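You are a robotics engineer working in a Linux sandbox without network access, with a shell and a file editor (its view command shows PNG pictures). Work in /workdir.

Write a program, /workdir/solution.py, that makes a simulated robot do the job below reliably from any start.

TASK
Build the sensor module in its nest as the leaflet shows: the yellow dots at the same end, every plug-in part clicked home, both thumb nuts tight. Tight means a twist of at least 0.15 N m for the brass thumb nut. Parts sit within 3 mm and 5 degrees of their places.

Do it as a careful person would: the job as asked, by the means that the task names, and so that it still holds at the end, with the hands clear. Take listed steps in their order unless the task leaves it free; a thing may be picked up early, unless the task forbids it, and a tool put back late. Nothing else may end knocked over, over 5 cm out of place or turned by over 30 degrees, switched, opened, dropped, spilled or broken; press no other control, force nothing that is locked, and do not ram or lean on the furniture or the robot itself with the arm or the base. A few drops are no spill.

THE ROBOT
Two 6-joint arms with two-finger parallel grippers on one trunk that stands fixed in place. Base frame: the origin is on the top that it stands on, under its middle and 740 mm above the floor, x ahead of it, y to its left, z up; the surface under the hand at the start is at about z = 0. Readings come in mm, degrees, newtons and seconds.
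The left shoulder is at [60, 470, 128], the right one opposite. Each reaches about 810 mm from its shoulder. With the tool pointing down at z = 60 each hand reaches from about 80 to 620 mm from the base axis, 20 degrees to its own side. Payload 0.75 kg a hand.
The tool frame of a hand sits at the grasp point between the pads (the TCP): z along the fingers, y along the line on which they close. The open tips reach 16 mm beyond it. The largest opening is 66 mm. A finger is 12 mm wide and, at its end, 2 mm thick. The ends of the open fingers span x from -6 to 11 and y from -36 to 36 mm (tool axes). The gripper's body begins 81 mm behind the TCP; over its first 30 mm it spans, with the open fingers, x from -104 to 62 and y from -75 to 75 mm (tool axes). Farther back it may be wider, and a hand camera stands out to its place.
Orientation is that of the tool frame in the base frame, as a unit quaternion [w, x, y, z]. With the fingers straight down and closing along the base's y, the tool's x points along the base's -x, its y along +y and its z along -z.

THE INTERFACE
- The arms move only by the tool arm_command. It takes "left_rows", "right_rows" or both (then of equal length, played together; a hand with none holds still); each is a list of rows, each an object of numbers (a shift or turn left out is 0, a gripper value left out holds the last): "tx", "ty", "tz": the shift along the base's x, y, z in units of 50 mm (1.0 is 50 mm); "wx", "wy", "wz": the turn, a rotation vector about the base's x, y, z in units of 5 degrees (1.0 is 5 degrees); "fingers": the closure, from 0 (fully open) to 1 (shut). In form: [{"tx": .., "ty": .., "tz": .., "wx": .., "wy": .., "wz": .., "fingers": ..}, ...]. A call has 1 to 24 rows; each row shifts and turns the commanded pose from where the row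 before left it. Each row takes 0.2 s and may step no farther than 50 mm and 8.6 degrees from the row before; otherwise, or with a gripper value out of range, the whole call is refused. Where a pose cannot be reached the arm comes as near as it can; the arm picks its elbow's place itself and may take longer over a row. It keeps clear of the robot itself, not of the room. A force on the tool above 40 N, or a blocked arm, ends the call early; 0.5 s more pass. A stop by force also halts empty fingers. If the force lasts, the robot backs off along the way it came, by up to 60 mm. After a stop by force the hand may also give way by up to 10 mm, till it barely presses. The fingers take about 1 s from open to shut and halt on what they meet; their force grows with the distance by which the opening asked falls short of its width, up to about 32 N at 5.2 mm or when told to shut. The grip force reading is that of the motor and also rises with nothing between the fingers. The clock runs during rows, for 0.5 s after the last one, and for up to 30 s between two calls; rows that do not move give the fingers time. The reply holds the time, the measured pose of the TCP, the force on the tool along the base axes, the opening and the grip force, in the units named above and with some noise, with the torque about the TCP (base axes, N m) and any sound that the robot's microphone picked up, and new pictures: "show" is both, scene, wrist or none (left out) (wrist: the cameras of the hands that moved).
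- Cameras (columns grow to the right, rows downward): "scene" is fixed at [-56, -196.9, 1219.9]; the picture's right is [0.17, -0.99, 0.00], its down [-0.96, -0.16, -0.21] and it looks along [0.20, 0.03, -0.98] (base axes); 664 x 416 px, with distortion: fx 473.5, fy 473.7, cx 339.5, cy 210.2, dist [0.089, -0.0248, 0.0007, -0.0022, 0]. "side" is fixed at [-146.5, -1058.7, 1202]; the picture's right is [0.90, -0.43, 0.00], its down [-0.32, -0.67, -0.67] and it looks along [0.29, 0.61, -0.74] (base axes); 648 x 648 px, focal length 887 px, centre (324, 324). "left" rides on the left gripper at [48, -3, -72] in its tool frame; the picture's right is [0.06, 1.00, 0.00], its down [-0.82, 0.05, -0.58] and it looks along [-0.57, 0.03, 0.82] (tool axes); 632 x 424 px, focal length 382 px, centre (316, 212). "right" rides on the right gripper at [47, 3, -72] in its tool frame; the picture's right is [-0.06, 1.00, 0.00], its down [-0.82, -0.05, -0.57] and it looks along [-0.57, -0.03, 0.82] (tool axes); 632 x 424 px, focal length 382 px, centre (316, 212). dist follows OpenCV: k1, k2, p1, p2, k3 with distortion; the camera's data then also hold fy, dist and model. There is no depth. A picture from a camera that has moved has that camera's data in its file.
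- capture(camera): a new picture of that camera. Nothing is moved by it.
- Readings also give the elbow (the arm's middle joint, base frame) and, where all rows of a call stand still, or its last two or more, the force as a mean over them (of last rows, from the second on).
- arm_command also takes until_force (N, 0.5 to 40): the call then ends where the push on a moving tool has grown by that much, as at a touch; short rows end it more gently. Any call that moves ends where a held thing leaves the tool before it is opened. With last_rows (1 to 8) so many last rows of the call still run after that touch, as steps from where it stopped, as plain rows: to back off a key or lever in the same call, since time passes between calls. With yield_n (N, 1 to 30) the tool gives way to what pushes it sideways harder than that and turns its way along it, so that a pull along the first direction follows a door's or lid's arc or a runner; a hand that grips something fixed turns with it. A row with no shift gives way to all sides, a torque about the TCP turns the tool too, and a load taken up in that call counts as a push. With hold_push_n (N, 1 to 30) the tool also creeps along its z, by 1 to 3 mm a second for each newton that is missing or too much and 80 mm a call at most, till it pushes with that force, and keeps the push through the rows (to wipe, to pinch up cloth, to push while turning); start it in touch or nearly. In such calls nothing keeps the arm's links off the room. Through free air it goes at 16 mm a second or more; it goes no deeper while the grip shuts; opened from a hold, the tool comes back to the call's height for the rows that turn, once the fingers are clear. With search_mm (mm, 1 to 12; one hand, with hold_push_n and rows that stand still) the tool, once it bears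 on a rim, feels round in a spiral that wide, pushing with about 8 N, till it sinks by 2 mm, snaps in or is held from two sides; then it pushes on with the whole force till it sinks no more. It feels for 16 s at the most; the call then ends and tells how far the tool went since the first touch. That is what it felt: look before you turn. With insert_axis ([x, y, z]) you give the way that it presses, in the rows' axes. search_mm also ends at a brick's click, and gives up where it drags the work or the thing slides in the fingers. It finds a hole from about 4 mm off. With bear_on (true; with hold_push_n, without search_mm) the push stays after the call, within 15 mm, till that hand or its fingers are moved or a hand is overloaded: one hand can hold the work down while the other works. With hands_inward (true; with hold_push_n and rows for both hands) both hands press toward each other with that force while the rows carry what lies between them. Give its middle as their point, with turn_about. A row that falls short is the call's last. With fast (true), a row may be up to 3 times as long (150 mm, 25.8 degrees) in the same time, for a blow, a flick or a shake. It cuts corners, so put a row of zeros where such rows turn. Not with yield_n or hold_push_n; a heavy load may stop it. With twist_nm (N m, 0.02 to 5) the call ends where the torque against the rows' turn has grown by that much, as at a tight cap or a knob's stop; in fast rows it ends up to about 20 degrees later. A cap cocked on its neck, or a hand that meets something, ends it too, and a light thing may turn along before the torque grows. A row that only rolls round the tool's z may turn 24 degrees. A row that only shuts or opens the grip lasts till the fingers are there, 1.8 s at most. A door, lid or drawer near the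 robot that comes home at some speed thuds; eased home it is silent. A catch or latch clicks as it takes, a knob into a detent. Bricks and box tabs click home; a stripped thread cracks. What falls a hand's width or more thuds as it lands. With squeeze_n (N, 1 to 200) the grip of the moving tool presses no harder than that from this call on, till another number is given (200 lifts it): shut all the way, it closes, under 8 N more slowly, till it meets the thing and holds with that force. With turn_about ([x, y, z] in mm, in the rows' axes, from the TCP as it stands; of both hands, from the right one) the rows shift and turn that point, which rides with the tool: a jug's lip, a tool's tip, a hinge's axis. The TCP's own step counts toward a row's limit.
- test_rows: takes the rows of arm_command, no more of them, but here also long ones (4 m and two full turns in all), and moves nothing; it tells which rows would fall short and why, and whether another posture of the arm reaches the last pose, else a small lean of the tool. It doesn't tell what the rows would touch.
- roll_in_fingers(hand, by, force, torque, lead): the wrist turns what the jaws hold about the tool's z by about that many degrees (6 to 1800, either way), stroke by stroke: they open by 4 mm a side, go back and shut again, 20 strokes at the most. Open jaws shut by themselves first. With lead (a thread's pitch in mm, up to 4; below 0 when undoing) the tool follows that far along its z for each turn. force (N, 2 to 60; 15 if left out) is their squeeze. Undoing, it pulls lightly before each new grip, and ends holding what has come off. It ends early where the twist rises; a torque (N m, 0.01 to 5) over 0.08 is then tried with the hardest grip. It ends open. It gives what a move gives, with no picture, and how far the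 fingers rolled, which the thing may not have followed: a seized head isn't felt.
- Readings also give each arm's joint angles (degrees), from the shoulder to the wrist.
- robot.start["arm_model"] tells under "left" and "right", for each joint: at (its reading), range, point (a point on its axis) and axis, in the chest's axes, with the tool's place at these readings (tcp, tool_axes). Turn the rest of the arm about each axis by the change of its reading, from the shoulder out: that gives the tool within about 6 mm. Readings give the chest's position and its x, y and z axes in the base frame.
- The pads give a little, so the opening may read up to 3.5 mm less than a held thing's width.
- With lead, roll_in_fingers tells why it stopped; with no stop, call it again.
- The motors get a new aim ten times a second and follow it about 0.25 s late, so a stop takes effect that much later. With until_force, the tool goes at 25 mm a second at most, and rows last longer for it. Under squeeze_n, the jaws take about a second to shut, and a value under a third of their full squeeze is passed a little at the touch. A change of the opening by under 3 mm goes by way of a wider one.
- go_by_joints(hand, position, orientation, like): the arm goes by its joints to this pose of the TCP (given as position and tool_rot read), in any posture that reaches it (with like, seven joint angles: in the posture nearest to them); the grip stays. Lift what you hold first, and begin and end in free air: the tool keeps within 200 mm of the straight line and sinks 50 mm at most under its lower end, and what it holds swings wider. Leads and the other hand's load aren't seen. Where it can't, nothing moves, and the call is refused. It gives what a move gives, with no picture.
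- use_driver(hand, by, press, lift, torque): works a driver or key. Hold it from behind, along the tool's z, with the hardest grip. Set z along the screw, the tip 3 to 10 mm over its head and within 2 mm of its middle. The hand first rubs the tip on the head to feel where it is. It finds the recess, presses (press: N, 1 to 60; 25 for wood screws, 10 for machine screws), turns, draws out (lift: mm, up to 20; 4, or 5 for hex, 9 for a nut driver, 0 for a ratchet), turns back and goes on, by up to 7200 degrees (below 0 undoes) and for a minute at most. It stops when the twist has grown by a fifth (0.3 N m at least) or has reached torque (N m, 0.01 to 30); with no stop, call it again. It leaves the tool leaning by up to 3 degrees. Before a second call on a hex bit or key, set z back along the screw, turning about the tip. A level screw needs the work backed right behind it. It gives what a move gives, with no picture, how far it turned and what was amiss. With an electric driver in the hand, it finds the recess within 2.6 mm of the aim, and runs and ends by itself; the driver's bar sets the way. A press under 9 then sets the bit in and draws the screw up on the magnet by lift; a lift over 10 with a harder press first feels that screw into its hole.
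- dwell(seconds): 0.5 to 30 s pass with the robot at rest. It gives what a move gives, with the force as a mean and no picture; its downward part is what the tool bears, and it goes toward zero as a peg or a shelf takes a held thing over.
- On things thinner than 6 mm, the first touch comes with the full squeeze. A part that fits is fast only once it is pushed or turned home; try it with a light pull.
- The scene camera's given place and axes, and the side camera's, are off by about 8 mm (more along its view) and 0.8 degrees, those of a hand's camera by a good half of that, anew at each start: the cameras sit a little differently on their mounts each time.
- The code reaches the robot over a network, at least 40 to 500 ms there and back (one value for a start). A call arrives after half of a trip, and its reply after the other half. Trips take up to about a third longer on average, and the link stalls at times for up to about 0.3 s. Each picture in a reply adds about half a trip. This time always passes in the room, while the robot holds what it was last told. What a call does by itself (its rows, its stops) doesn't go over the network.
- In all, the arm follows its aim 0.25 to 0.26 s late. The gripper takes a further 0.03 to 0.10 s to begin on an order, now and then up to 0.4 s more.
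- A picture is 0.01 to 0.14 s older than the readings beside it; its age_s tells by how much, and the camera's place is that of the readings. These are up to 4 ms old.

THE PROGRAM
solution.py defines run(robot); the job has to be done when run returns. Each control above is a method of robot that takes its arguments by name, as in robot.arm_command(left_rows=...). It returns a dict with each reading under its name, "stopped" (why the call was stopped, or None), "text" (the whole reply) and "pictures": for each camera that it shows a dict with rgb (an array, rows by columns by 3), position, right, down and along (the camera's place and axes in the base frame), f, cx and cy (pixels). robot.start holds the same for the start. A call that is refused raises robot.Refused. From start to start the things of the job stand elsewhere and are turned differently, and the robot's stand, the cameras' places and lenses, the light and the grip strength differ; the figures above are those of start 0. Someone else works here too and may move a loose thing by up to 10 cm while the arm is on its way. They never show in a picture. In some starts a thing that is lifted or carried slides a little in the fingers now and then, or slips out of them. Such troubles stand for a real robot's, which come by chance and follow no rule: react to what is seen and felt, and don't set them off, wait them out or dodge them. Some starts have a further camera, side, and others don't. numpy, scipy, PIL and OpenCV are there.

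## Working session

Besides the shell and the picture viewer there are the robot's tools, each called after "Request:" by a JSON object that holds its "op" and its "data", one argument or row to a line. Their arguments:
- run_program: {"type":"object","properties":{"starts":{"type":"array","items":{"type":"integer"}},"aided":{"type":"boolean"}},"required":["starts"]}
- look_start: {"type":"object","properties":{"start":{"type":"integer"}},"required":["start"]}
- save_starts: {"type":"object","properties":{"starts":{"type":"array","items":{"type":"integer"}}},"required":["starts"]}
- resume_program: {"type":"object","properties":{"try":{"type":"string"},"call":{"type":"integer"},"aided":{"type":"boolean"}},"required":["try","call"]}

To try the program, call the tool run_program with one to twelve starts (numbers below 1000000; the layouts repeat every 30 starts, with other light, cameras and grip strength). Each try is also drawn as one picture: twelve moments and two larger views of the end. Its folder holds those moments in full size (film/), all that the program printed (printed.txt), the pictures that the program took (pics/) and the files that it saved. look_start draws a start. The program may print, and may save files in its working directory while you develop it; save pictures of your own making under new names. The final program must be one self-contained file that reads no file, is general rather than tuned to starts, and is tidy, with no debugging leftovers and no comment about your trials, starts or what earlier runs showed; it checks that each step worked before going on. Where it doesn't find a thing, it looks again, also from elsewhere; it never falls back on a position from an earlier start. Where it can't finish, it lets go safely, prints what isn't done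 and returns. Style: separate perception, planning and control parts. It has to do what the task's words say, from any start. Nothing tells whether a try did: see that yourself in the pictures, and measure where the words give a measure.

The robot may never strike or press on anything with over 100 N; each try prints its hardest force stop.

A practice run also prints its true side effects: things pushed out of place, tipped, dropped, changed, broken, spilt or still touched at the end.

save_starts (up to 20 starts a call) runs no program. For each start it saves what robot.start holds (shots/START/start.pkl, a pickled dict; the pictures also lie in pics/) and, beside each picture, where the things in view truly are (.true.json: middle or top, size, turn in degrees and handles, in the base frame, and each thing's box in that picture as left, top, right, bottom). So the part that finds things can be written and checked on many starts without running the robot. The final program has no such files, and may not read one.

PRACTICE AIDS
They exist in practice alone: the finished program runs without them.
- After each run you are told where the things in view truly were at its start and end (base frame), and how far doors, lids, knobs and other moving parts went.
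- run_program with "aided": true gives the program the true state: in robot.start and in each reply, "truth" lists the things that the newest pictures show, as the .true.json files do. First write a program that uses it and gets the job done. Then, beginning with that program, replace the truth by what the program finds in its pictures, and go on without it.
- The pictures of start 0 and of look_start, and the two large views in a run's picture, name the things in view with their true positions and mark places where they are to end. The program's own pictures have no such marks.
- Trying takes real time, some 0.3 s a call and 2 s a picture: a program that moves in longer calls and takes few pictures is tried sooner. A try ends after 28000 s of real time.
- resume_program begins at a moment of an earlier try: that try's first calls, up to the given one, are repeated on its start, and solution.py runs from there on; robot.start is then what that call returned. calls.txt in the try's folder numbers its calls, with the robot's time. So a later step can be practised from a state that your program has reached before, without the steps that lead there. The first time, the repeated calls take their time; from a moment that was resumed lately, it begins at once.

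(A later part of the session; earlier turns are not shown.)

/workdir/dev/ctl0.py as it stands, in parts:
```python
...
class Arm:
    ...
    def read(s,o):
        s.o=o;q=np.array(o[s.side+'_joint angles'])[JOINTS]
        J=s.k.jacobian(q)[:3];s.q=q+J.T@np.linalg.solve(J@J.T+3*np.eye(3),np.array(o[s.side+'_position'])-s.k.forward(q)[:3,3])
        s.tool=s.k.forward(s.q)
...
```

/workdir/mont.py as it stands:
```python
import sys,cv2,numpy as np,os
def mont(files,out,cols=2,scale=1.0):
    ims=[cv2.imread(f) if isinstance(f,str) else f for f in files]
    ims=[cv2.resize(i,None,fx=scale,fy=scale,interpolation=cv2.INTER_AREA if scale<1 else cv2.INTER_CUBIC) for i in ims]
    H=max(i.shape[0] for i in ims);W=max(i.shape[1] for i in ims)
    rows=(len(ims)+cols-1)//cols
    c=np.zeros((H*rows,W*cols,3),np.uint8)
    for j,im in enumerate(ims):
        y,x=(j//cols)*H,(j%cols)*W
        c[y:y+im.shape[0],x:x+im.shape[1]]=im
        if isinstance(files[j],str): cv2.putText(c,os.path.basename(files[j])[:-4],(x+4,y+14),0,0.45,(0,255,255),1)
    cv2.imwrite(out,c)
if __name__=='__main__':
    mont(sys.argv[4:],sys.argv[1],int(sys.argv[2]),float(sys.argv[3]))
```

Request:
{"op": "run_program", "data": {
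  "starts": [138,139,140,141,142,143,144,145,146,147,148,149]
}}

```text
start 138: the program ran to its end; ended at 1191 s after 510 calls; force stops 0; side effects: none; picture: runs/051_start138/film.png
truly, at the start (base frame, mm): circuit board middle [236.0, -441.0, 15.0], turned -113.0 degrees; clear cover middle [459.0, -518.0, 28.0], turned 74.0 degrees; spacer middle [178.0, 219.0, 7.0], turned 62.0 degrees; spacer middle [403.0, 294.0, 15.0], turned 168.0 degrees; spacer middle [427.0, 45.0, 7.0], turned 76.0 degrees; spacer middle [413.0, -104.0, 7.0], turned -67.0 degrees; terminal plug middle [325.0, 229.0, 20.0], turned 36.0 degrees; blade fuse middle [415.0, 143.0, 13.0], turned -157.0 degrees; blade fuse middle [108.0, -27.0, 5.0], turned 42.0 degrees; relay middle [507.0, 312.0, 16.0], turned -41.0 degrees; red sensor card middle [241.0, 145.0, 25.0], turned -90.0 degrees; blue sensor card middle [301.0, 295.0, 25.0], turned -90.0 degrees; yellow sensor card middle [241.0, 245.0, 25.0], turned -90.0 degrees; terminal plug middle [377.0, 76.0, 14.0], turned -11.0 degrees; brass thumb nut middle [560.0, 206.0, 8.0], turned -180.0 degrees; brass thumb nut middle [467.0, 183.0, 8.0], turned -115.0 degrees
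truly, at the end (base frame, mm): circuit board middle [269.0, -100.0, 47.0], turned -90.0 degrees; clear cover middle [271.0, -100.0, 56.0], turned -90.0 degrees; spacer middle [256.0, -17.0, 35.0], turned 17.0 degrees; spacer middle [285.0, -17.0, 35.0], turned 40.0 degrees; spacer middle [254.0, -182.0, 35.0], turned 95.0 degrees; spacer middle [284.0, -182.0, 35.0], turned 131.0 degrees; terminal plug middle [269.0, -166.0, 57.0], turned -90.0 degrees; blade fuse middle [270.0, -52.0, 58.0], turned -90.0 degrees; blade fuse middle [270.0, -71.0, 58.0], turned -90.0 degrees; relay middle [270.0, -91.0, 61.0], turned 90.0 degrees; red sensor card middle [270.0, -109.0, 61.0], turned -91.0 degrees; blue sensor card middle [270.0, -128.0, 62.0], turned -89.0 degrees; yellow sensor card middle [270.0, -147.0, 61.0], turned 90.0 degrees; terminal plug middle [270.0, -33.0, 57.0], turned -90.0 degrees; brass thumb nut middle [269.0, -231.0, 41.0], turned 11.0 degrees; brass thumb nut middle [271.0, 33.0, 41.0], turned 45.0 degrees
nut: the right arm stopped: stopped in row 8 (right hand): the held thing left the tool; the commanded pose is now the measured one
nut: the right arm stopped: stopped in row 22 (right hand): the held thing left the tool; the commanded pose is now the measured one

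start 139: the program ran to its end; ended at 1215 s after 444 calls; force stops 0; side effects: none; picture: runs/051_start139/film.png
truly, at the start (base frame, mm): circuit board middle [195.0, -278.0, 10.0], turned 44.0 degrees; clear cover middle [424.0, -334.0, 28.0], turned -97.0 degrees; spacer middle [395.0, 101.0, 7.0], turned 18.0 degrees; spacer middle [183.0, 83.0, 7.0], turned -51.0 degrees; spacer middle [391.0, 150.0, 7.0], turned -68.0 degrees; spacer middle [89.0, 291.0, 7.0], turned -46.0 degrees; terminal plug middle [300.0, 355.0, 21.0], turned -90.0 degrees; blade fuse middle [337.0, 496.0, 5.0], turned 173.0 degrees; blade fuse middle [465.0, 496.0, 5.0], turned -130.0 degrees; relay middle [226.0, 477.0, 16.0], turned 138.0 degrees; red sensor card middle [240.0, 255.0, 25.0], turned -90.0 degrees; blue sensor card middle [300.0, 405.0, 25.0], turned -90.0 degrees; yellow sensor card middle [240.0, 355.0, 25.0], turned -90.0 degrees; terminal plug middle [324.0, 265.0, 20.0], turned -114.0 degrees; brass thumb nut middle [348.0, 448.0, 11.0], turned 163.0 degrees; brass thumb nut middle [506.0, 302.0, 8.0], turned 122.0 degrees
truly, at the end (base frame, mm): circuit board middle [271.0, 0.0, 47.0], turned -90.0 degrees; clear cover middle [270.0, 0.0, 55.0], turned 90.0 degrees; spacer middle [286.0, 83.0, 35.0], turned -54.0 degrees; spacer middle [256.0, 83.0, 35.0], turned 76.0 degrees; spacer middle [255.0, -82.0, 35.0], turned 38.0 degrees; spacer middle [285.0, -83.0, 35.0], turned 166.0 degrees; terminal plug middle [271.0, -66.0, 57.0], turned 90.0 degrees; blade fuse middle [270.0, 29.0, 58.0], turned -90.0 degrees; blade fuse middle [271.0, 48.0, 58.0], turned -90.0 degrees; relay middle [271.0, 10.0, 61.0], turned -91.0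 degrees; red sensor card middle [271.0, -9.0, 61.0], turned 89.0 degrees; blue sensor card middle [271.0, -28.0, 61.0], turned 90.0 degrees; yellow sensor card middle [270.0, -47.0, 61.0], turned 89.0 degrees; terminal plug middle [271.0, 67.0, 57.0], turned 89.0 degrees; brass thumb nut middle [270.0, -131.0, 41.0], turned -101.0 degrees; brass thumb nut middle [271.0, 133.0, 41.0], turned 89.0 degrees

start 140: the program ran to its end; ended at 580 s after 289 calls; force stops 0; side effects: none; picture: runs/051_start140/film.png
truly, at the start (base frame, mm): circuit board middle [320.0, -208.0, 8.0], turned -65.0 degrees; clear cover middle [431.0, -488.0, 28.0], turned 59.0 degrees; spacer middle [137.0, 128.0, 15.0], turned -91.0 degrees; spacer middle [64.0, 90.0, 7.0], turned -136.0 degrees; spacer middle [385.0, -11.0, 7.0], turned -13.0 degrees; spacer middle [338.0, 12.0, 7.0], turned 38.0 degrees; terminal plug middle [221.0, 295.0, 20.0], turned -19.0 degrees; blade fuse middle [269.0, 331.0, 13.0], turned -78.0 degrees; blade fuse middle [144.0, 367.0, 5.0], turned -172.0 degrees; relay middle [343.0, 109.0, 16.0], turned -13.0 degrees; red sensor card middle [116.0, 160.0, 25.0], turned -94.0 degrees; blue sensor card middle [186.0, 306.0, 25.0], turned -94.0 degrees; yellow sensor card middle [123.0, 260.0, 25.0], turned -94.0 degrees; terminal plug middle [221.0, 173.0, 20.0], turned -54.0 degrees; brass thumb nut middle [496.0, 184.0, 8.0], turned -19.0 degrees; brass thumb nut middle [324.0, 63.0, 8.0], turned 0.0 degrees
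truly, at the end (base frame, mm): circuit board middle [218.0, -150.0, 47.0], turned -90.0 degrees; clear cover middle [431.0, -488.0, 28.0], turned 59.0 degrees; spacer middle [204.0, -66.0, 35.0], turned -89.0 degrees; spacer middle [234.0, -233.0, 35.0], turned 123.0 degrees; spacer middle [234.0, -66.0, 35.0], turned 114.0 degrees; spacer middle [204.0, -232.0, 35.0], turned -97.0 degrees; terminal plug middle [221.0, 295.0, 20.0], turned -19.0 degrees; blade fuse middle [269.0, 331.0, 13.0], turned -89.0 degrees; blade fuse middle [144.0, 367.0, 5.0], turned -172.0 degrees; relay middle [343.0, 109.0, 16.0], turned -13.0 degrees; red sensor card middle [441.0, 468.0, 4.0], turned -131.0 degrees; blue sensor card middle [186.0, 306.0, 25.0], turned -94.0 degrees; yellow sensor card middle [123.0, 260.0, 25.0], turned -94.0 degrees; terminal plug middle [221.0, 172.0, 20.0], turned -54.0 degrees; brass thumb nut middle [496.0, 184.0, 8.0], turned -19.0 degrees; brass thumb nut middle [324.0, 63.0, 8.0], turned 0.0 degrees
red card: the red card has slipped
red card: the fingers closed to 0 mm on the red card
red card: the fingers closed to 0 mm on the red card
red card: the fingers closed to 0 mm on the red card
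red card: the fingers closed to 0 mm on the red card
red card: the fingers closed to 0 mm on the red card
red card: the fingers closed to 0 mm on the red card
red card: the fingers closed to 0 mm on the red card
red card: the fingers closed to 0 mm on the red card
red card: the fingers closed to 0 mm on the red card
Stopped: the red card can't be put in. Not done: red card, blue card, yellow card, relay, fuse, fuse, plug, plug, cover, nut, nut.

start 141: the program ran to its end; ended at 1443 s after 575 calls; force stops 0; side effects: none; picture: runs/051_start141/film.png
truly, at the start (base frame, mm): circuit board middle [173.0, -326.0, 7.0], turned 170.0 degrees; clear cover middle [400.0, -236.0, 28.0], turned -76.0 degrees; spacer middle [103.0, 316.0, 7.0], turned -108.0 degrees; spacer middle [350.0, 488.0, 7.0], turned 86.0 degrees; spacer middle [103.0, 39.0, 7.0], turned 95.0 degrees; spacer middle [274.0, 240.0, 15.0], turned -175.0 degrees; terminal plug middle [190.0, 351.0, 12.0], turned -93.0 degrees; blade fuse middle [322.0, 451.0, 7.0], turned -79.0 degrees; blade fuse middle [517.0, 308.0, 5.0], turned -109.0 degrees; relay middle [343.0, 298.0, 24.0], turned 78.0 degrees; red sensor card middle [240.0, 255.0, 25.0], turned -90.0 degrees; blue sensor card middle [300.0, 405.0, 25.0], turned -90.0 degrees; yellow sensor card middle [240.0, 355.0, 25.0], turned -90.0 degrees; terminal plug middle [190.0, 219.0, 12.0], turned -116.0 degrees; brass thumb nut middle [403.0, 415.0, 16.0], turned 105.0 degrees; brass thumb nut middle [388.0, 238.0, 16.0], turned -153.0 degrees
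truly, at the end (base frame, mm): circuit board middle [271.0, 0.0, 47.0], turned -90.0 degrees; clear cover middle [271.0, 0.0, 55.0], turned 90.0 degrees; spacer middle [286.0, -82.0, 35.0], turned -39.0 degrees; spacer middle [256.0, 84.0, 35.0], turned 31.0 degrees; spacer middle [256.0, -82.0, 35.0], turned -116.0 degrees; terminal plug middle [272.0, 67.0, 57.0], turned 90.0 degrees; blade fuse middle [271.0, 29.0, 58.0], turned -90.0 degrees; blade fuse middle [272.0, 48.0, 58.0], turned -90.0 degrees; relay middle [272.0, 9.0, 61.0], turned 90.0 degrees; red sensor card middle [271.0, -9.0, 61.0], turned 89.0 degrees; blue sensor card middle [271.0, -28.0, 61.0], turned 89.0 degrees; yellow sensor card middle [271.0, -47.0, 62.0], turned 90.0 degrees; terminal plug middle [271.0, -66.0, 57.0], turned 90.0 degrees; brass thumb nut middle [270.0, -131.0, 41.0], turned 84.0 degrees; brass thumb nut middle [271.0, 133.0, 41.0], turned 81.0 degrees; board rest middle [267.0, -326.0, 7.0], turned -77.0 degrees
cover: the cover doesn't go in
cover: the cover has shifted too far in the fingers

start 142: the program ran to its end; ended at 1292 s after 505 calls; force stops 0; side effects: none; picture: runs/051_start142/film.png
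truly, at the start (base frame, mm): circuit board middle [303.0, -369.0, 12.0], turned -87.0 degrees; clear cover middle [386.0, -552.0, 28.0], turned 94.0 degrees; spacer middle [262.0, 127.0, 7.0], turned 153.0 degrees; spacer middle [52.0, 216.0, 7.0], turned 69.0 degrees; spacer middle [287.0, 173.0, 15.0], turned -93.0 degrees; spacer middle [365.0, 361.0, 15.0], turned -158.0 degrees; terminal plug middle [257.0, 269.0, 20.0], turned -37.0 degrees; blade fuse middle [382.0, 100.0, 5.0], turned -90.0 degrees; blade fuse middle [101.0, 318.0, 5.0], turned -149.0 degrees; relay middle [501.0, 222.0, 16.0], turned 108.0 degrees; red sensor card middle [215.0, 193.0, 25.0], turned -90.0 degrees; blue sensor card middle [276.0, 343.0, 25.0], turned -90.0 degrees; yellow sensor card middle [215.0, 293.0, 25.0], turned -90.0 degrees; terminal plug middle [319.0, 123.0, 14.0], turned -168.0 degrees; brass thumb nut middle [333.0, 215.0, 16.0], turned -131.0 degrees; brass thumb nut middle [489.0, 156.0, 8.0], turned -22.0 degrees
truly, at the end (base frame, mm): circuit board middle [269.0, -100.0, 47.0], turned -90.0 degrees; clear cover middle [269.0, -99.0, 55.0], turned -90.0 degrees; spacer middle [284.0, -182.0, 35.0], turned 141.0 degrees; spacer middle [254.0, -182.0, 35.0], turned 138.0 degrees; spacer middle [256.0, -16.0, 35.0], turned 116.0 degrees; terminal plug middle [269.0, -166.0, 57.0], turned 89.0 degrees; blade fuse middle [270.0, -71.0, 58.0], turned -90.0 degrees; blade fuse middle [269.0, -52.0, 58.0], turned -90.0 degrees; relay middle [270.0, -90.0, 61.0], turned 89.0 degrees; red sensor card middle [270.0, -109.0, 61.0], turned -91.0 degrees; blue sensor card middle [270.0, -128.0, 61.0], turned 90.0 degrees; yellow sensor card middle [269.0,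 -147.0, 61.0], turned 89.0 degrees; terminal plug middle [270.0, -33.0, 57.0], turned 90.0 degrees; brass thumb nut middle [271.0, 33.0, 41.0], turned -61.0 degrees; brass thumb nut middle [269.0, -231.0, 41.0], turned -6.0 degrees; board rest middle [250.0, -430.0, 7.0], turned -90.0 degrees
board: the right arm stopped: stopped in row 7 (right hand): the held thing left the tool; the commanded pose is now the measured one

start 143: the program ran to its end; ended at 1153 s after 486 calls; force stops 0; side effects: none; picture: runs/051_start143/film.png
truly, at the start (base frame, mm): circuit board middle [141.0, -271.0, 5.0], turned 138.0 degrees; clear cover middle [497.0, -274.0, 28.0], turned 172.0 degrees; spacer middle [161.0, 350.0, 7.0], turned 148.0 degrees; spacer middle [400.0, -24.0, 7.0], turned -42.0 degrees; spacer middle [376.0, 28.0, 7.0], turned -45.0 degrees; terminal plug middle [314.0, 471.0, 14.0], turned 1.0 degrees; blade fuse middle [360.0, 136.0, 5.0], turned -13.0 degrees; blade fuse middle [392.0, 412.0, 13.0], turned 0.0 degrees; relay middle [124.0, 229.0, 16.0], turned 27.0 degrees; red sensor card middle [240.0, 255.0, 25.0], turned -90.0 degrees; blue sensor card middle [300.0, 405.0, 25.0], turned -90.0 degrees; yellow sensor card middle [240.0, 355.0, 25.0], turned -90.0 degrees; terminal plug middle [291.0, 285.0, 20.0], turned 171.0 degrees; brass thumb nut middle [265.0, 489.0, 8.0], turned 88.0 degrees; brass thumb nut middle [572.0, 334.0, 8.0], turned -159.0 degrees; kit board middle [315.0, 330.0, 8.0], turned -90.0 degrees
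truly, at the end (base frame, mm): circuit board middle [269.0, 1.0, 47.0], turned -90.0 degrees; clear cover middle [269.0, 0.0, 55.0], turned -90.0 degrees; spacer middle [284.0, -82.0, 35.0], turned 100.0 degrees; spacer middle [254.0, -82.0, 35.0], turned -94.0 degrees; spacer middle [285.0, 83.0, 35.0], turned -82.0 degrees; spacer middle [256.0, 83.0, 35.0], turned -113.0 degrees; terminal plug middle [270.0, 67.0, 57.0], turned 90.0 degrees; blade fuse middle [269.0, 29.0, 58.0], turned -90.0 degrees; blade fuse middle [269.0, 48.0, 58.0], turned -90.0 degrees; relay middle [269.0, 10.0, 61.0], turned 90.0 degrees; red sensor card middle [269.0, -9.0, 61.0], turned 89.0 degrees; blue sensor card middle [269.0, -28.0, 61.0], turned 90.0 degrees; yellow sensor card middle [269.0, -47.0, 62.0], turned 90.0 degrees; terminal plug middle [269.0, -66.0, 57.0], turned 91.0 degrees; brass thumb nut middle [271.0, 133.0, 41.0], turned -48.0 degrees; brass thumb nut middle [269.0, -131.0, 41.0], turned 73.0 degrees

start 144: the program ran to its end; ended at 1295 s after 481 calls; force stops 0; side effects: none; picture: runs/051_start144/film.png
truly, at the start (base frame, mm): circuit board middle [96.0, -189.0, 5.0], turned -107.0 degrees; clear cover middle [447.0, -504.0, 28.0], turned -45.0 degrees; spacer middle [188.0, 113.0, 15.0], turned 107.0 degrees; spacer middle [149.0, 61.0, 7.0], turned -146.0 degrees; spacer middle [400.0, -97.0, 7.0], turned 121.0 degrees; terminal plug middle [178.0, 207.0, 20.0], turned 107.0 degrees; blade fuse middle [493.0, 208.0, 5.0], turned 20.0 degrees; blade fuse middle [357.0, -137.0, 5.0], turned -72.0 degrees; relay middle [396.0, 209.0, 7.0], turned 167.0 degrees; red sensor card middle [186.0, 141.0, 25.0], turned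 -80.0 degrees; blue sensor card middle [218.0, 300.0, 25.0], turned -80.0 degrees; yellow sensor card middle [168.0, 240.0, 25.0], turned -80.0 degrees; terminal plug middle [236.0, 201.0, 21.0], turned -80.0 degrees; brass thumb nut middle [280.0, 275.0, 16.0], turned -110.0 degrees; brass thumb nut middle [318.0, -1.0, 8.0], turned -168.0 degrees; module base middle [213.0, -150.0, 28.0], turned -90.0 degrees
truly, at the end (base frame, mm): circuit board middle [220.0, -149.0, 47.0], turned -90.0 degrees; clear cover middle [220.0, -150.0, 56.0], turned 90.0 degrees; spacer middle [236.0, -67.0, 35.0], turned -87.0 degrees; spacer middle [206.0, -66.0, 35.0], turned -17.0 degrees; spacer middle [206.0, -232.0, 35.0], turned -25.0 degrees; terminal plug middle [220.0, -215.0, 58.0], turned -90.0 degrees; blade fuse middle [220.0, -101.0, 58.0], turned -90.0 degrees; blade fuse middle [220.0, -120.0, 58.0], turned -90.0 degrees; relay middle [220.0, -139.0, 61.0], turned 90.0 degrees; red sensor card middle [220.0, -158.0, 62.0], turned -90.0 degrees; blue sensor card middle [220.0, -177.0, 61.0], turned 90.0 degrees; yellow sensor card middle [220.0, -196.0, 61.0], turned -89.0 degrees; terminal plug middle [220.0, -82.0, 58.0], turned 90.0 degrees; brass thumb nut middle [221.0, -17.0, 41.0], turned 47.0 degrees; brass thumb nut middle [220.0, -281.0, 41.0], turned 46.0 degrees; board rest middle [200.0, -480.0, 7.0], turned -90.0 degrees
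fuse: the fuse isn't where it was seen

start 145: the program ran to its end; ended at 1343 s after 600 calls; force stops 0; side effects: none; picture: runs/051_start145/film.png
truly, at the start (base frame, mm): circuit board middle [148.0, -274.0, 5.0], turned -68.0 degrees; clear cover middle [502.0, -398.0, 28.0], turned 157.0 degrees; spacer middle [480.0, 446.0, 7.0], turned -148.0 degrees; spacer middle [358.0, -28.0, 7.0], turned -24.0 degrees; spacer middle [411.0, 417.0, 15.0], turned -82.0 degrees; spacer middle [283.0, 375.0, 15.0], turned 163.0 degrees; terminal plug middle [339.0, 347.0, 15.0], turned -8.0 degrees; blade fuse middle [135.0, 65.0, 5.0], turned -5.0 degrees; blade fuse middle [399.0, -124.0, 5.0], turned 58.0 degrees; relay middle [314.0, 485.0, 14.0], turned -179.0 degrees; red sensor card middle [248.0, 250.0, 25.0], turned -88.0 degrees; blue sensor card middle [301.0, 402.0, 25.0], turned -88.0 degrees; yellow sensor card middle [243.0, 350.0, 25.0], turned -88.0 degrees; terminal plug middle [257.0, 192.0, 7.0], turned -107.0 degrees; brass thumb nut middle [513.0, 208.0, 8.0], turned -105.0 degrees; brass thumb nut middle [456.0, 162.0, 8.0], turned -115.0 degrees
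truly, at the end (base frame, mm): circuit board middle [269.0, 1.0, 47.0], turned -90.0 degrees; clear cover middle [270.0, 0.0, 56.0], turned -90.0 degrees; spacer middle [284.0, -82.0, 35.0], turned 138.0 degrees; spacer middle [256.0, 83.0, 35.0], turned -150.0 degrees; spacer middle [255.0, -82.0, 35.0], turned -57.0 degrees; spacer middle [285.0, 83.0, 35.0], turned -9.0 degrees; terminal plug middle [270.0, 68.0, 57.0], turned -90.0 degrees; blade fuse middle [269.0, 49.0, 58.0], turned -90.0 degrees; blade fuse middle [270.0, 30.0, 58.0], turned -90.0 degrees; relay middle [270.0, 11.0, 61.0], turned 90.0 degrees; red sensor card middle [270.0, -8.0, 62.0], turned 90.0 degrees; blue sensor card middle [270.0, -27.0, 61.0], turned 90.0 degrees; yellow sensor card middle [269.0, -46.0, 62.0], turned 90.0 degrees; terminal plug middle [269.0, -65.0, 57.0], turned 90.0 degrees; brass thumb nut middle [271.0, 133.0, 41.0], turned -135.0 degrees; brass thumb nut middle [269.0, -131.0, 41.0], turned -161.0 degrees
cover: the cover doesn't go in

start 146: the program ran to its end; ended at 1117 s after 465 calls; force stops 0; side effects: none; picture: runs/051_start146/film.png
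truly, at the start (base frame, mm): circuit board middle [110.0, -247.0, 5.0], turned -73.0 degrees; clear cover middle [515.0, -345.0, 28.0], turned 136.0 degrees; spacer middle [92.0, 318.0, 7.0], turned 56.0 degrees; spacer middle [274.0, 502.0, 7.0], turned -22.0 degrees; spacer middle [486.0, 470.0, 7.0], turned 52.0 degrees; spacer middle [414.0, 316.0, 15.0], turned -97.0 degrees; terminal plug middle [321.0, 332.0, 20.0], turned 16.0 degrees; blade fuse middle [46.0, 98.0, 5.0], turned 78.0 degrees; blade fuse middle [550.0, 268.0, 5.0], turned -29.0 degrees; relay middle [423.0, 64.0, 16.0], turned -26.0 degrees; red sensor card middle [240.0, 255.0, 25.0], turned -90.0 degrees; blue sensor card middle [300.0, 405.0, 25.0], turned -90.0 degrees; yellow sensor card middle [240.0, 355.0, 25.0], turned -90.0 degrees; terminal plug middle [372.0, 189.0, 7.0], turned -129.0 degrees; brass thumb nut middle [563.0, 389.0, 8.0], turned -58.0 degrees; brass thumb nut middle [477.0, 305.0, 8.0], turned 47.0 degrees
truly, at the end (base frame, mm): circuit board middle [271.0, 1.0, 47.0], turned -90.0 degrees; clear cover middle [271.0, 0.0, 56.0], turned -90.0 degrees; spacer middle [256.0, 84.0, 35.0], turned 43.0 degrees; spacer middle [286.0, 84.0, 35.0], turned -129.0 degrees; spacer middle [286.0, -82.0, 35.0], turned 72.0 degrees; spacer middle [256.0, -82.0, 35.0], turned -24.0 degrees; terminal plug middle [271.0, 68.0, 57.0], turned 90.0 degrees; blade fuse middle [271.0, 30.0, 58.0], turned -90.0 degrees; blade fuse middle [271.0, 49.0, 58.0], turned -90.0 degrees; relay middle [271.0, 11.0, 61.0], turned -90.0 degrees; red sensor card middle [271.0, -8.0, 61.0], turned 89.0 degrees; blue sensor card middle [271.0, -27.0, 62.0], turned 90.0 degrees; yellow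 sensor card middle [271.0, -46.0, 62.0], turned 89.0 degrees; terminal plug middle [271.0, -65.0, 57.0], turned -90.0 degrees; brass thumb nut middle [270.0, -131.0, 41.0], turned 171.0 degrees; brass thumb nut middle [271.0, 133.0, 41.0], turned 57.0 degrees
spacer: the spacer isn't where it was seen

start 147: the program ran to its end; ended at 1152 s after 459 calls; force stops 0; side effects: none; picture: runs/051_start147/film.png
truly, at the start (base frame, mm): circuit board middle [109.0, -228.0, 5.0], turned -124.0 degrees; clear cover middle [392.0, -195.0, 28.0], turned -72.0 degrees; spacer middle [134.0, 269.0, 7.0], turned -134.0 degrees; spacer middle [226.0, 290.0, 7.0], turned -151.0 degrees; spacer middle [346.0, 11.0, 7.0], turned 124.0 degrees; spacer middle [182.0, -42.0, 7.0], turned -124.0 degrees; terminal plug middle [372.0, 407.0, 20.0], turned -51.0 degrees; blade fuse middle [102.0, 14.0, 5.0], turned 14.0 degrees; blade fuse middle [407.0, 63.0, 5.0], turned 158.0 degrees; relay middle [154.0, 346.0, 16.0], turned 129.0 degrees; red sensor card middle [285.0, 224.0, 25.0], turned -90.0 degrees; blue sensor card middle [345.0, 374.0, 25.0], turned -90.0 degrees; yellow sensor card middle [285.0, 324.0, 25.0], turned -90.0 degrees; terminal plug middle [345.0, 274.0, 21.0], turned -90.0 degrees; brass thumb nut middle [419.0, 372.0, 16.0], turned 162.0 degrees; brass thumb nut middle [452.0, 222.0, 16.0], turned 48.0 degrees
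truly, at the end (base frame, mm): circuit board middle [269.0, -50.0, 47.0], turned -90.0 degrees; clear cover middle [269.0, -51.0, 55.0], turned 90.0 degrees; spacer middle [255.0, -133.0, 35.0], turned -5.0 degrees; spacer middle [284.0, -134.0, 35.0], turned -28.0 degrees; spacer middle [256.0, 33.0, 35.0], turned 28.0 degrees; spacer middle [285.0, 32.0, 35.0], turned 2.0 degrees; terminal plug middle [270.0, 16.0, 58.0], turned 90.0 degrees; blade fuse middle [270.0, -22.0, 58.0], turned -90.0 degrees; blade fuse middle [270.0, -3.0, 58.0], turned -90.0 degrees; relay middle [270.0, -41.0, 61.0], turned -91.0 degrees; red sensor card middle [270.0, -60.0, 61.0], turned 90.0 degrees; blue sensor card middle [270.0, -79.0, 61.0], turned 90.0 degrees; yellow sensor card middle [269.0, -98.0, 61.0], turned 90.0 degrees; terminal plug middle [269.0, -117.0, 57.0], turned 90.0 degrees; brass thumb nut middle [271.0, 81.0, 41.0], turned 63.0 degrees; brass thumb nut middle [269.0, -183.0, 41.0], turned 48.0 degrees
spacer: the spacer isn't where it was seen

start 148: the program ran to its end; ended at 1246 s after 472 calls; force stops 0; side effects: none; picture: runs/051_start148/film.png
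truly, at the start (base frame, mm): circuit board middle [279.0, -353.0, 17.0], turned -2.0 degrees; clear cover middle [452.0, -507.0, 28.0], turned 86.0 degrees; spacer middle [410.0, 74.0, 7.0], turned 175.0 degrees; spacer middle [409.0, 280.0, 15.0], turned -13.0 degrees; spacer middle [178.0, 2.0, 7.0], turned 170.0 degrees; spacer middle [432.0, -73.0, 7.0], turned -49.0 degrees; terminal plug middle [244.0, 381.0, 12.0], turned 123.0 degrees; blade fuse middle [139.0, 176.0, 5.0], turned 77.0 degrees; blade fuse middle [361.0, -135.0, 5.0], turned 109.0 degrees; relay middle [440.0, 6.0, 16.0], turned 112.0 degrees; red sensor card middle [240.0, 155.0, 25.0], turned -90.0 degrees; blue sensor card middle [300.0, 305.0, 25.0], turned -90.0 degrees; yellow sensor card middle [240.0, 255.0, 25.0], turned -90.0 degrees; terminal plug middle [82.0, 129.0, 12.0], turned -30.0 degrees; brass thumb nut middle [409.0, 239.0, 16.0], turned -36.0 degrees; brass thumb nut middle [396.0, 185.0, 16.0], turned -90.0 degrees
truly, at the end (base frame, mm): circuit board middle [270.0, -100.0, 47.0], turned -90.0 degrees; clear cover middle [271.0, -100.0, 56.0], turned -90.0 degrees; spacer middle [286.0, -17.0, 35.0], turned 90.0 degrees; spacer middle [255.0, -182.0, 35.0], turned -90.0 degrees; spacer middle [256.0, -16.0, 35.0], turned 25.0 degrees; spacer middle [285.0, -182.0, 35.0], turned -169.0 degrees; terminal plug middle [270.0, -166.0, 57.0], turned 90.0 degrees; blade fuse middle [270.0, -71.0, 58.0], turned -90.0 degrees; blade fuse middle [269.0, -52.0, 58.0], turned -90.0 degrees; relay middle [270.0, -90.0, 61.0], turned 90.0 degrees; red sensor card middle [270.0, -109.0, 61.0], turned 90.0 degrees; blue sensor card middle [270.0, -128.0, 62.0], turned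 -90.0 degrees; yellow sensor card middle [270.0, -147.0, 61.0], turned 89.0 degrees; terminal plug middle [270.0, -33.0, 58.0], turned 90.0 degrees; brass thumb nut middle [271.0, 33.0, 41.0], turned -152.0 degrees; brass thumb nut middle [271.0, -231.0, 41.0], turned -124.0 degrees

start 149: the program ran to its end; ended at 1146 s after 509 calls; force stops 0; side effects: none; picture: runs/051_start149/film.png
truly, at the start (base frame, mm): circuit board middle [400.0, -239.0, 5.0], turned 78.0 degrees; clear cover middle [456.0, -502.0, 28.0], turned -28.0 degrees; spacer middle [383.0, 33.0, 7.0], turned -155.0 degrees; spacer middle [358.0, -18.0, 7.0], turned -112.0 degrees; spacer middle [552.0, 228.0, 7.0], turned -151.0 degrees; spacer middle [284.0, 363.0, 7.0], turned 150.0 degrees; terminal plug middle [321.0, 272.0, 20.0], turned 156.0 degrees; blade fuse middle [367.0, 397.0, 5.0], turned 163.0 degrees; blade fuse middle [176.0, -53.0, 5.0], turned -106.0 degrees; relay middle [154.0, 235.0, 16.0], turned -138.0 degrees; red sensor card middle [240.0, 155.0, 25.0], turned -90.0 degrees; blue sensor card middle [300.0, 305.0, 25.0], turned -90.0 degrees; yellow sensor card middle [240.0, 255.0, 25.0], turned -90.0 degrees; terminal plug middle [55.0, 71.0, 12.0], turned -132.0 degrees; brass thumb nut middle [373.0, 286.0, 16.0], turned 149.0 degrees; brass thumb nut middle [387.0, 240.0, 16.0], turned -51.0 degrees
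truly, at the end (base frame, mm): circuit board middle [270.0, -99.0, 47.0], turned -90.0 degrees; clear cover middle [271.0, -99.0, 55.0], turned 90.0 degrees; spacer middle [286.0, -17.0, 35.0], turned 153.0 degrees; spacer middle [256.0, -17.0, 35.0], turned 68.0 degrees; spacer middle [286.0, -182.0, 35.0], turned 78.0 degrees; spacer middle [256.0, -182.0, 35.0], turned 57.0 degrees; terminal plug middle [270.0, -33.0, 57.0], turned -90.0 degrees; blade fuse middle [270.0, -70.0, 58.0], turned -90.0 degrees; blade fuse middle [270.0, -51.0, 58.0], turned -90.0 degrees; relay middle [270.0, -90.0, 61.0], turned 90.0 degrees; red sensor card middle [270.0, -108.0, 61.0], turned -90.0 degrees; blue sensor card middle [270.0, -127.0, 61.0], turned 90.0 degrees; yellow sensor card middle [271.0, -146.0, 61.0], turned 90.0 degrees; terminal plug middle [270.0, -165.0, 57.0], turned 90.0 degrees; brass thumb nut middle [271.0, 33.0, 41.0], turned -76.0 degrees; brass thumb nut middle [271.0, -231.0, 41.0], turned -90.0 degrees
relay: the place of the relay isn't seen
nut: the fingers lost the nut
```

```bash
cd /workdir; cmp solution.py bak/solution_src15_plain.py && cmp solution.py runs/051_start149/solution.py && echo same; cd runs/051_start140; F=$(ls pics | grep left.png | tail -42 | head -16 | sed 's#^#pics/#'); python ../../mont.py /tmp/m.png 4 0.62 $F; cd ..; python - <<'EOF'
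import cv2,numpy as np
ims=[cv2.resize(cv2.imread(f'051_start{s}/film.png')[600:,:640],None,fx=.8,fy=.8) for s in (138,141,142,145,149,144)]
cv2.imwrite('/tmp/m2.png',np.vstack([np.hstack(ims[:3]),np.hstack(ims[3:])]))
EOF
cat 051_start1{38,41,42,45,49}/printed.txt | head -30
```

```text
same
nut: the right arm stopped: stopped in row 8 (right hand): the held thing left the tool; the commanded pose is now the measured one
nut: the right arm stopped: stopped in row 22 (right hand): the held thing left the tool; the commanded pose is now the measured one
cover: the cover doesn't go in
cover: the cover has shifted too far in the fingers
board: the right arm stopped: stopped in row 7 (right hand): the held thing left the tool; the commanded pose is now the measured one
cover: the cover doesn't go in
relay: the place of the relay isn't seen
nut: the fingers lost the nut
```

View /tmp/m.png

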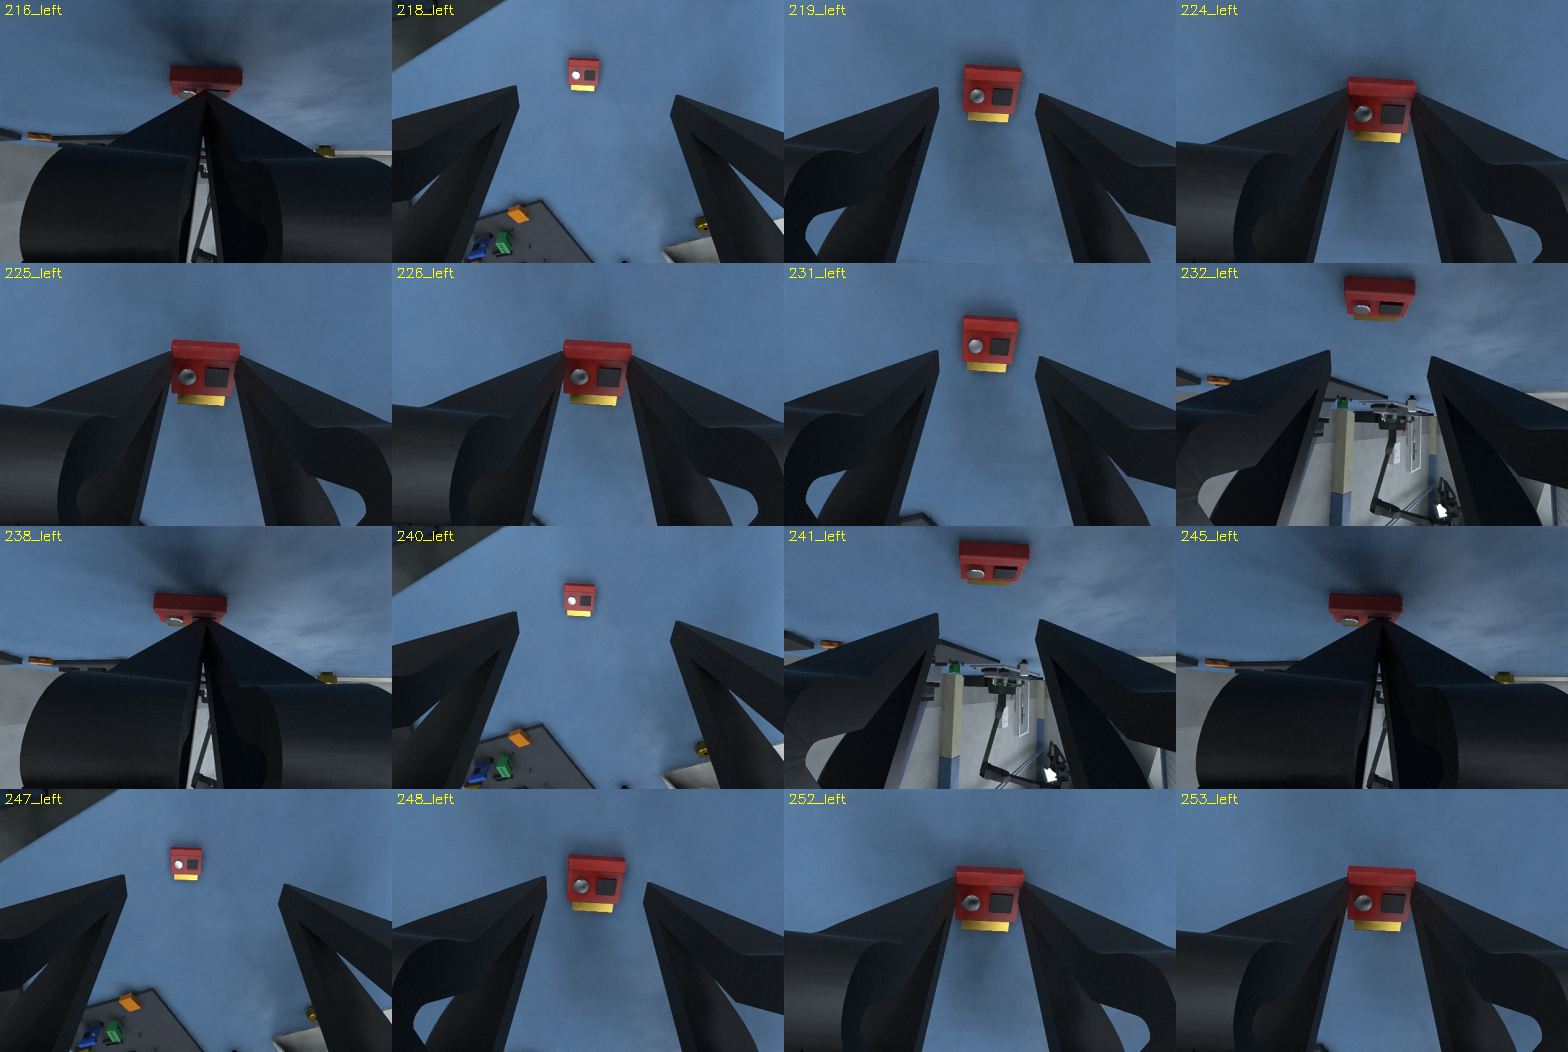

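View /tmp/m2.png

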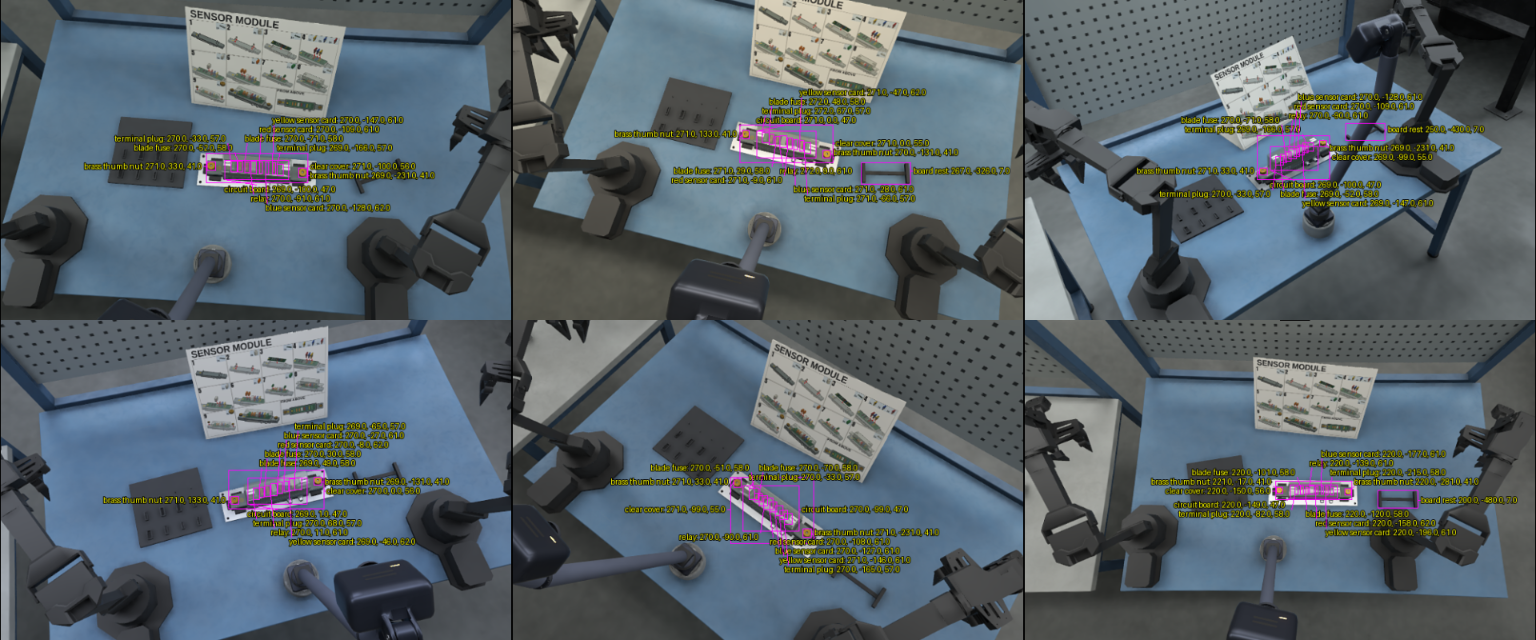

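```bash
cd /workdir; cmp solution.py bak/solution_src15_plain.py && echo identical; python3 -c "import ast;ast.parse(open('solution.py').read());print('parses')"; wc -l solution.py; grep -nE "open\(|pickle|imwrite|imread|np\.load|np\.save|truth|debug" solution.py | head
```

```text
identical
parses
2692 solution.py
```

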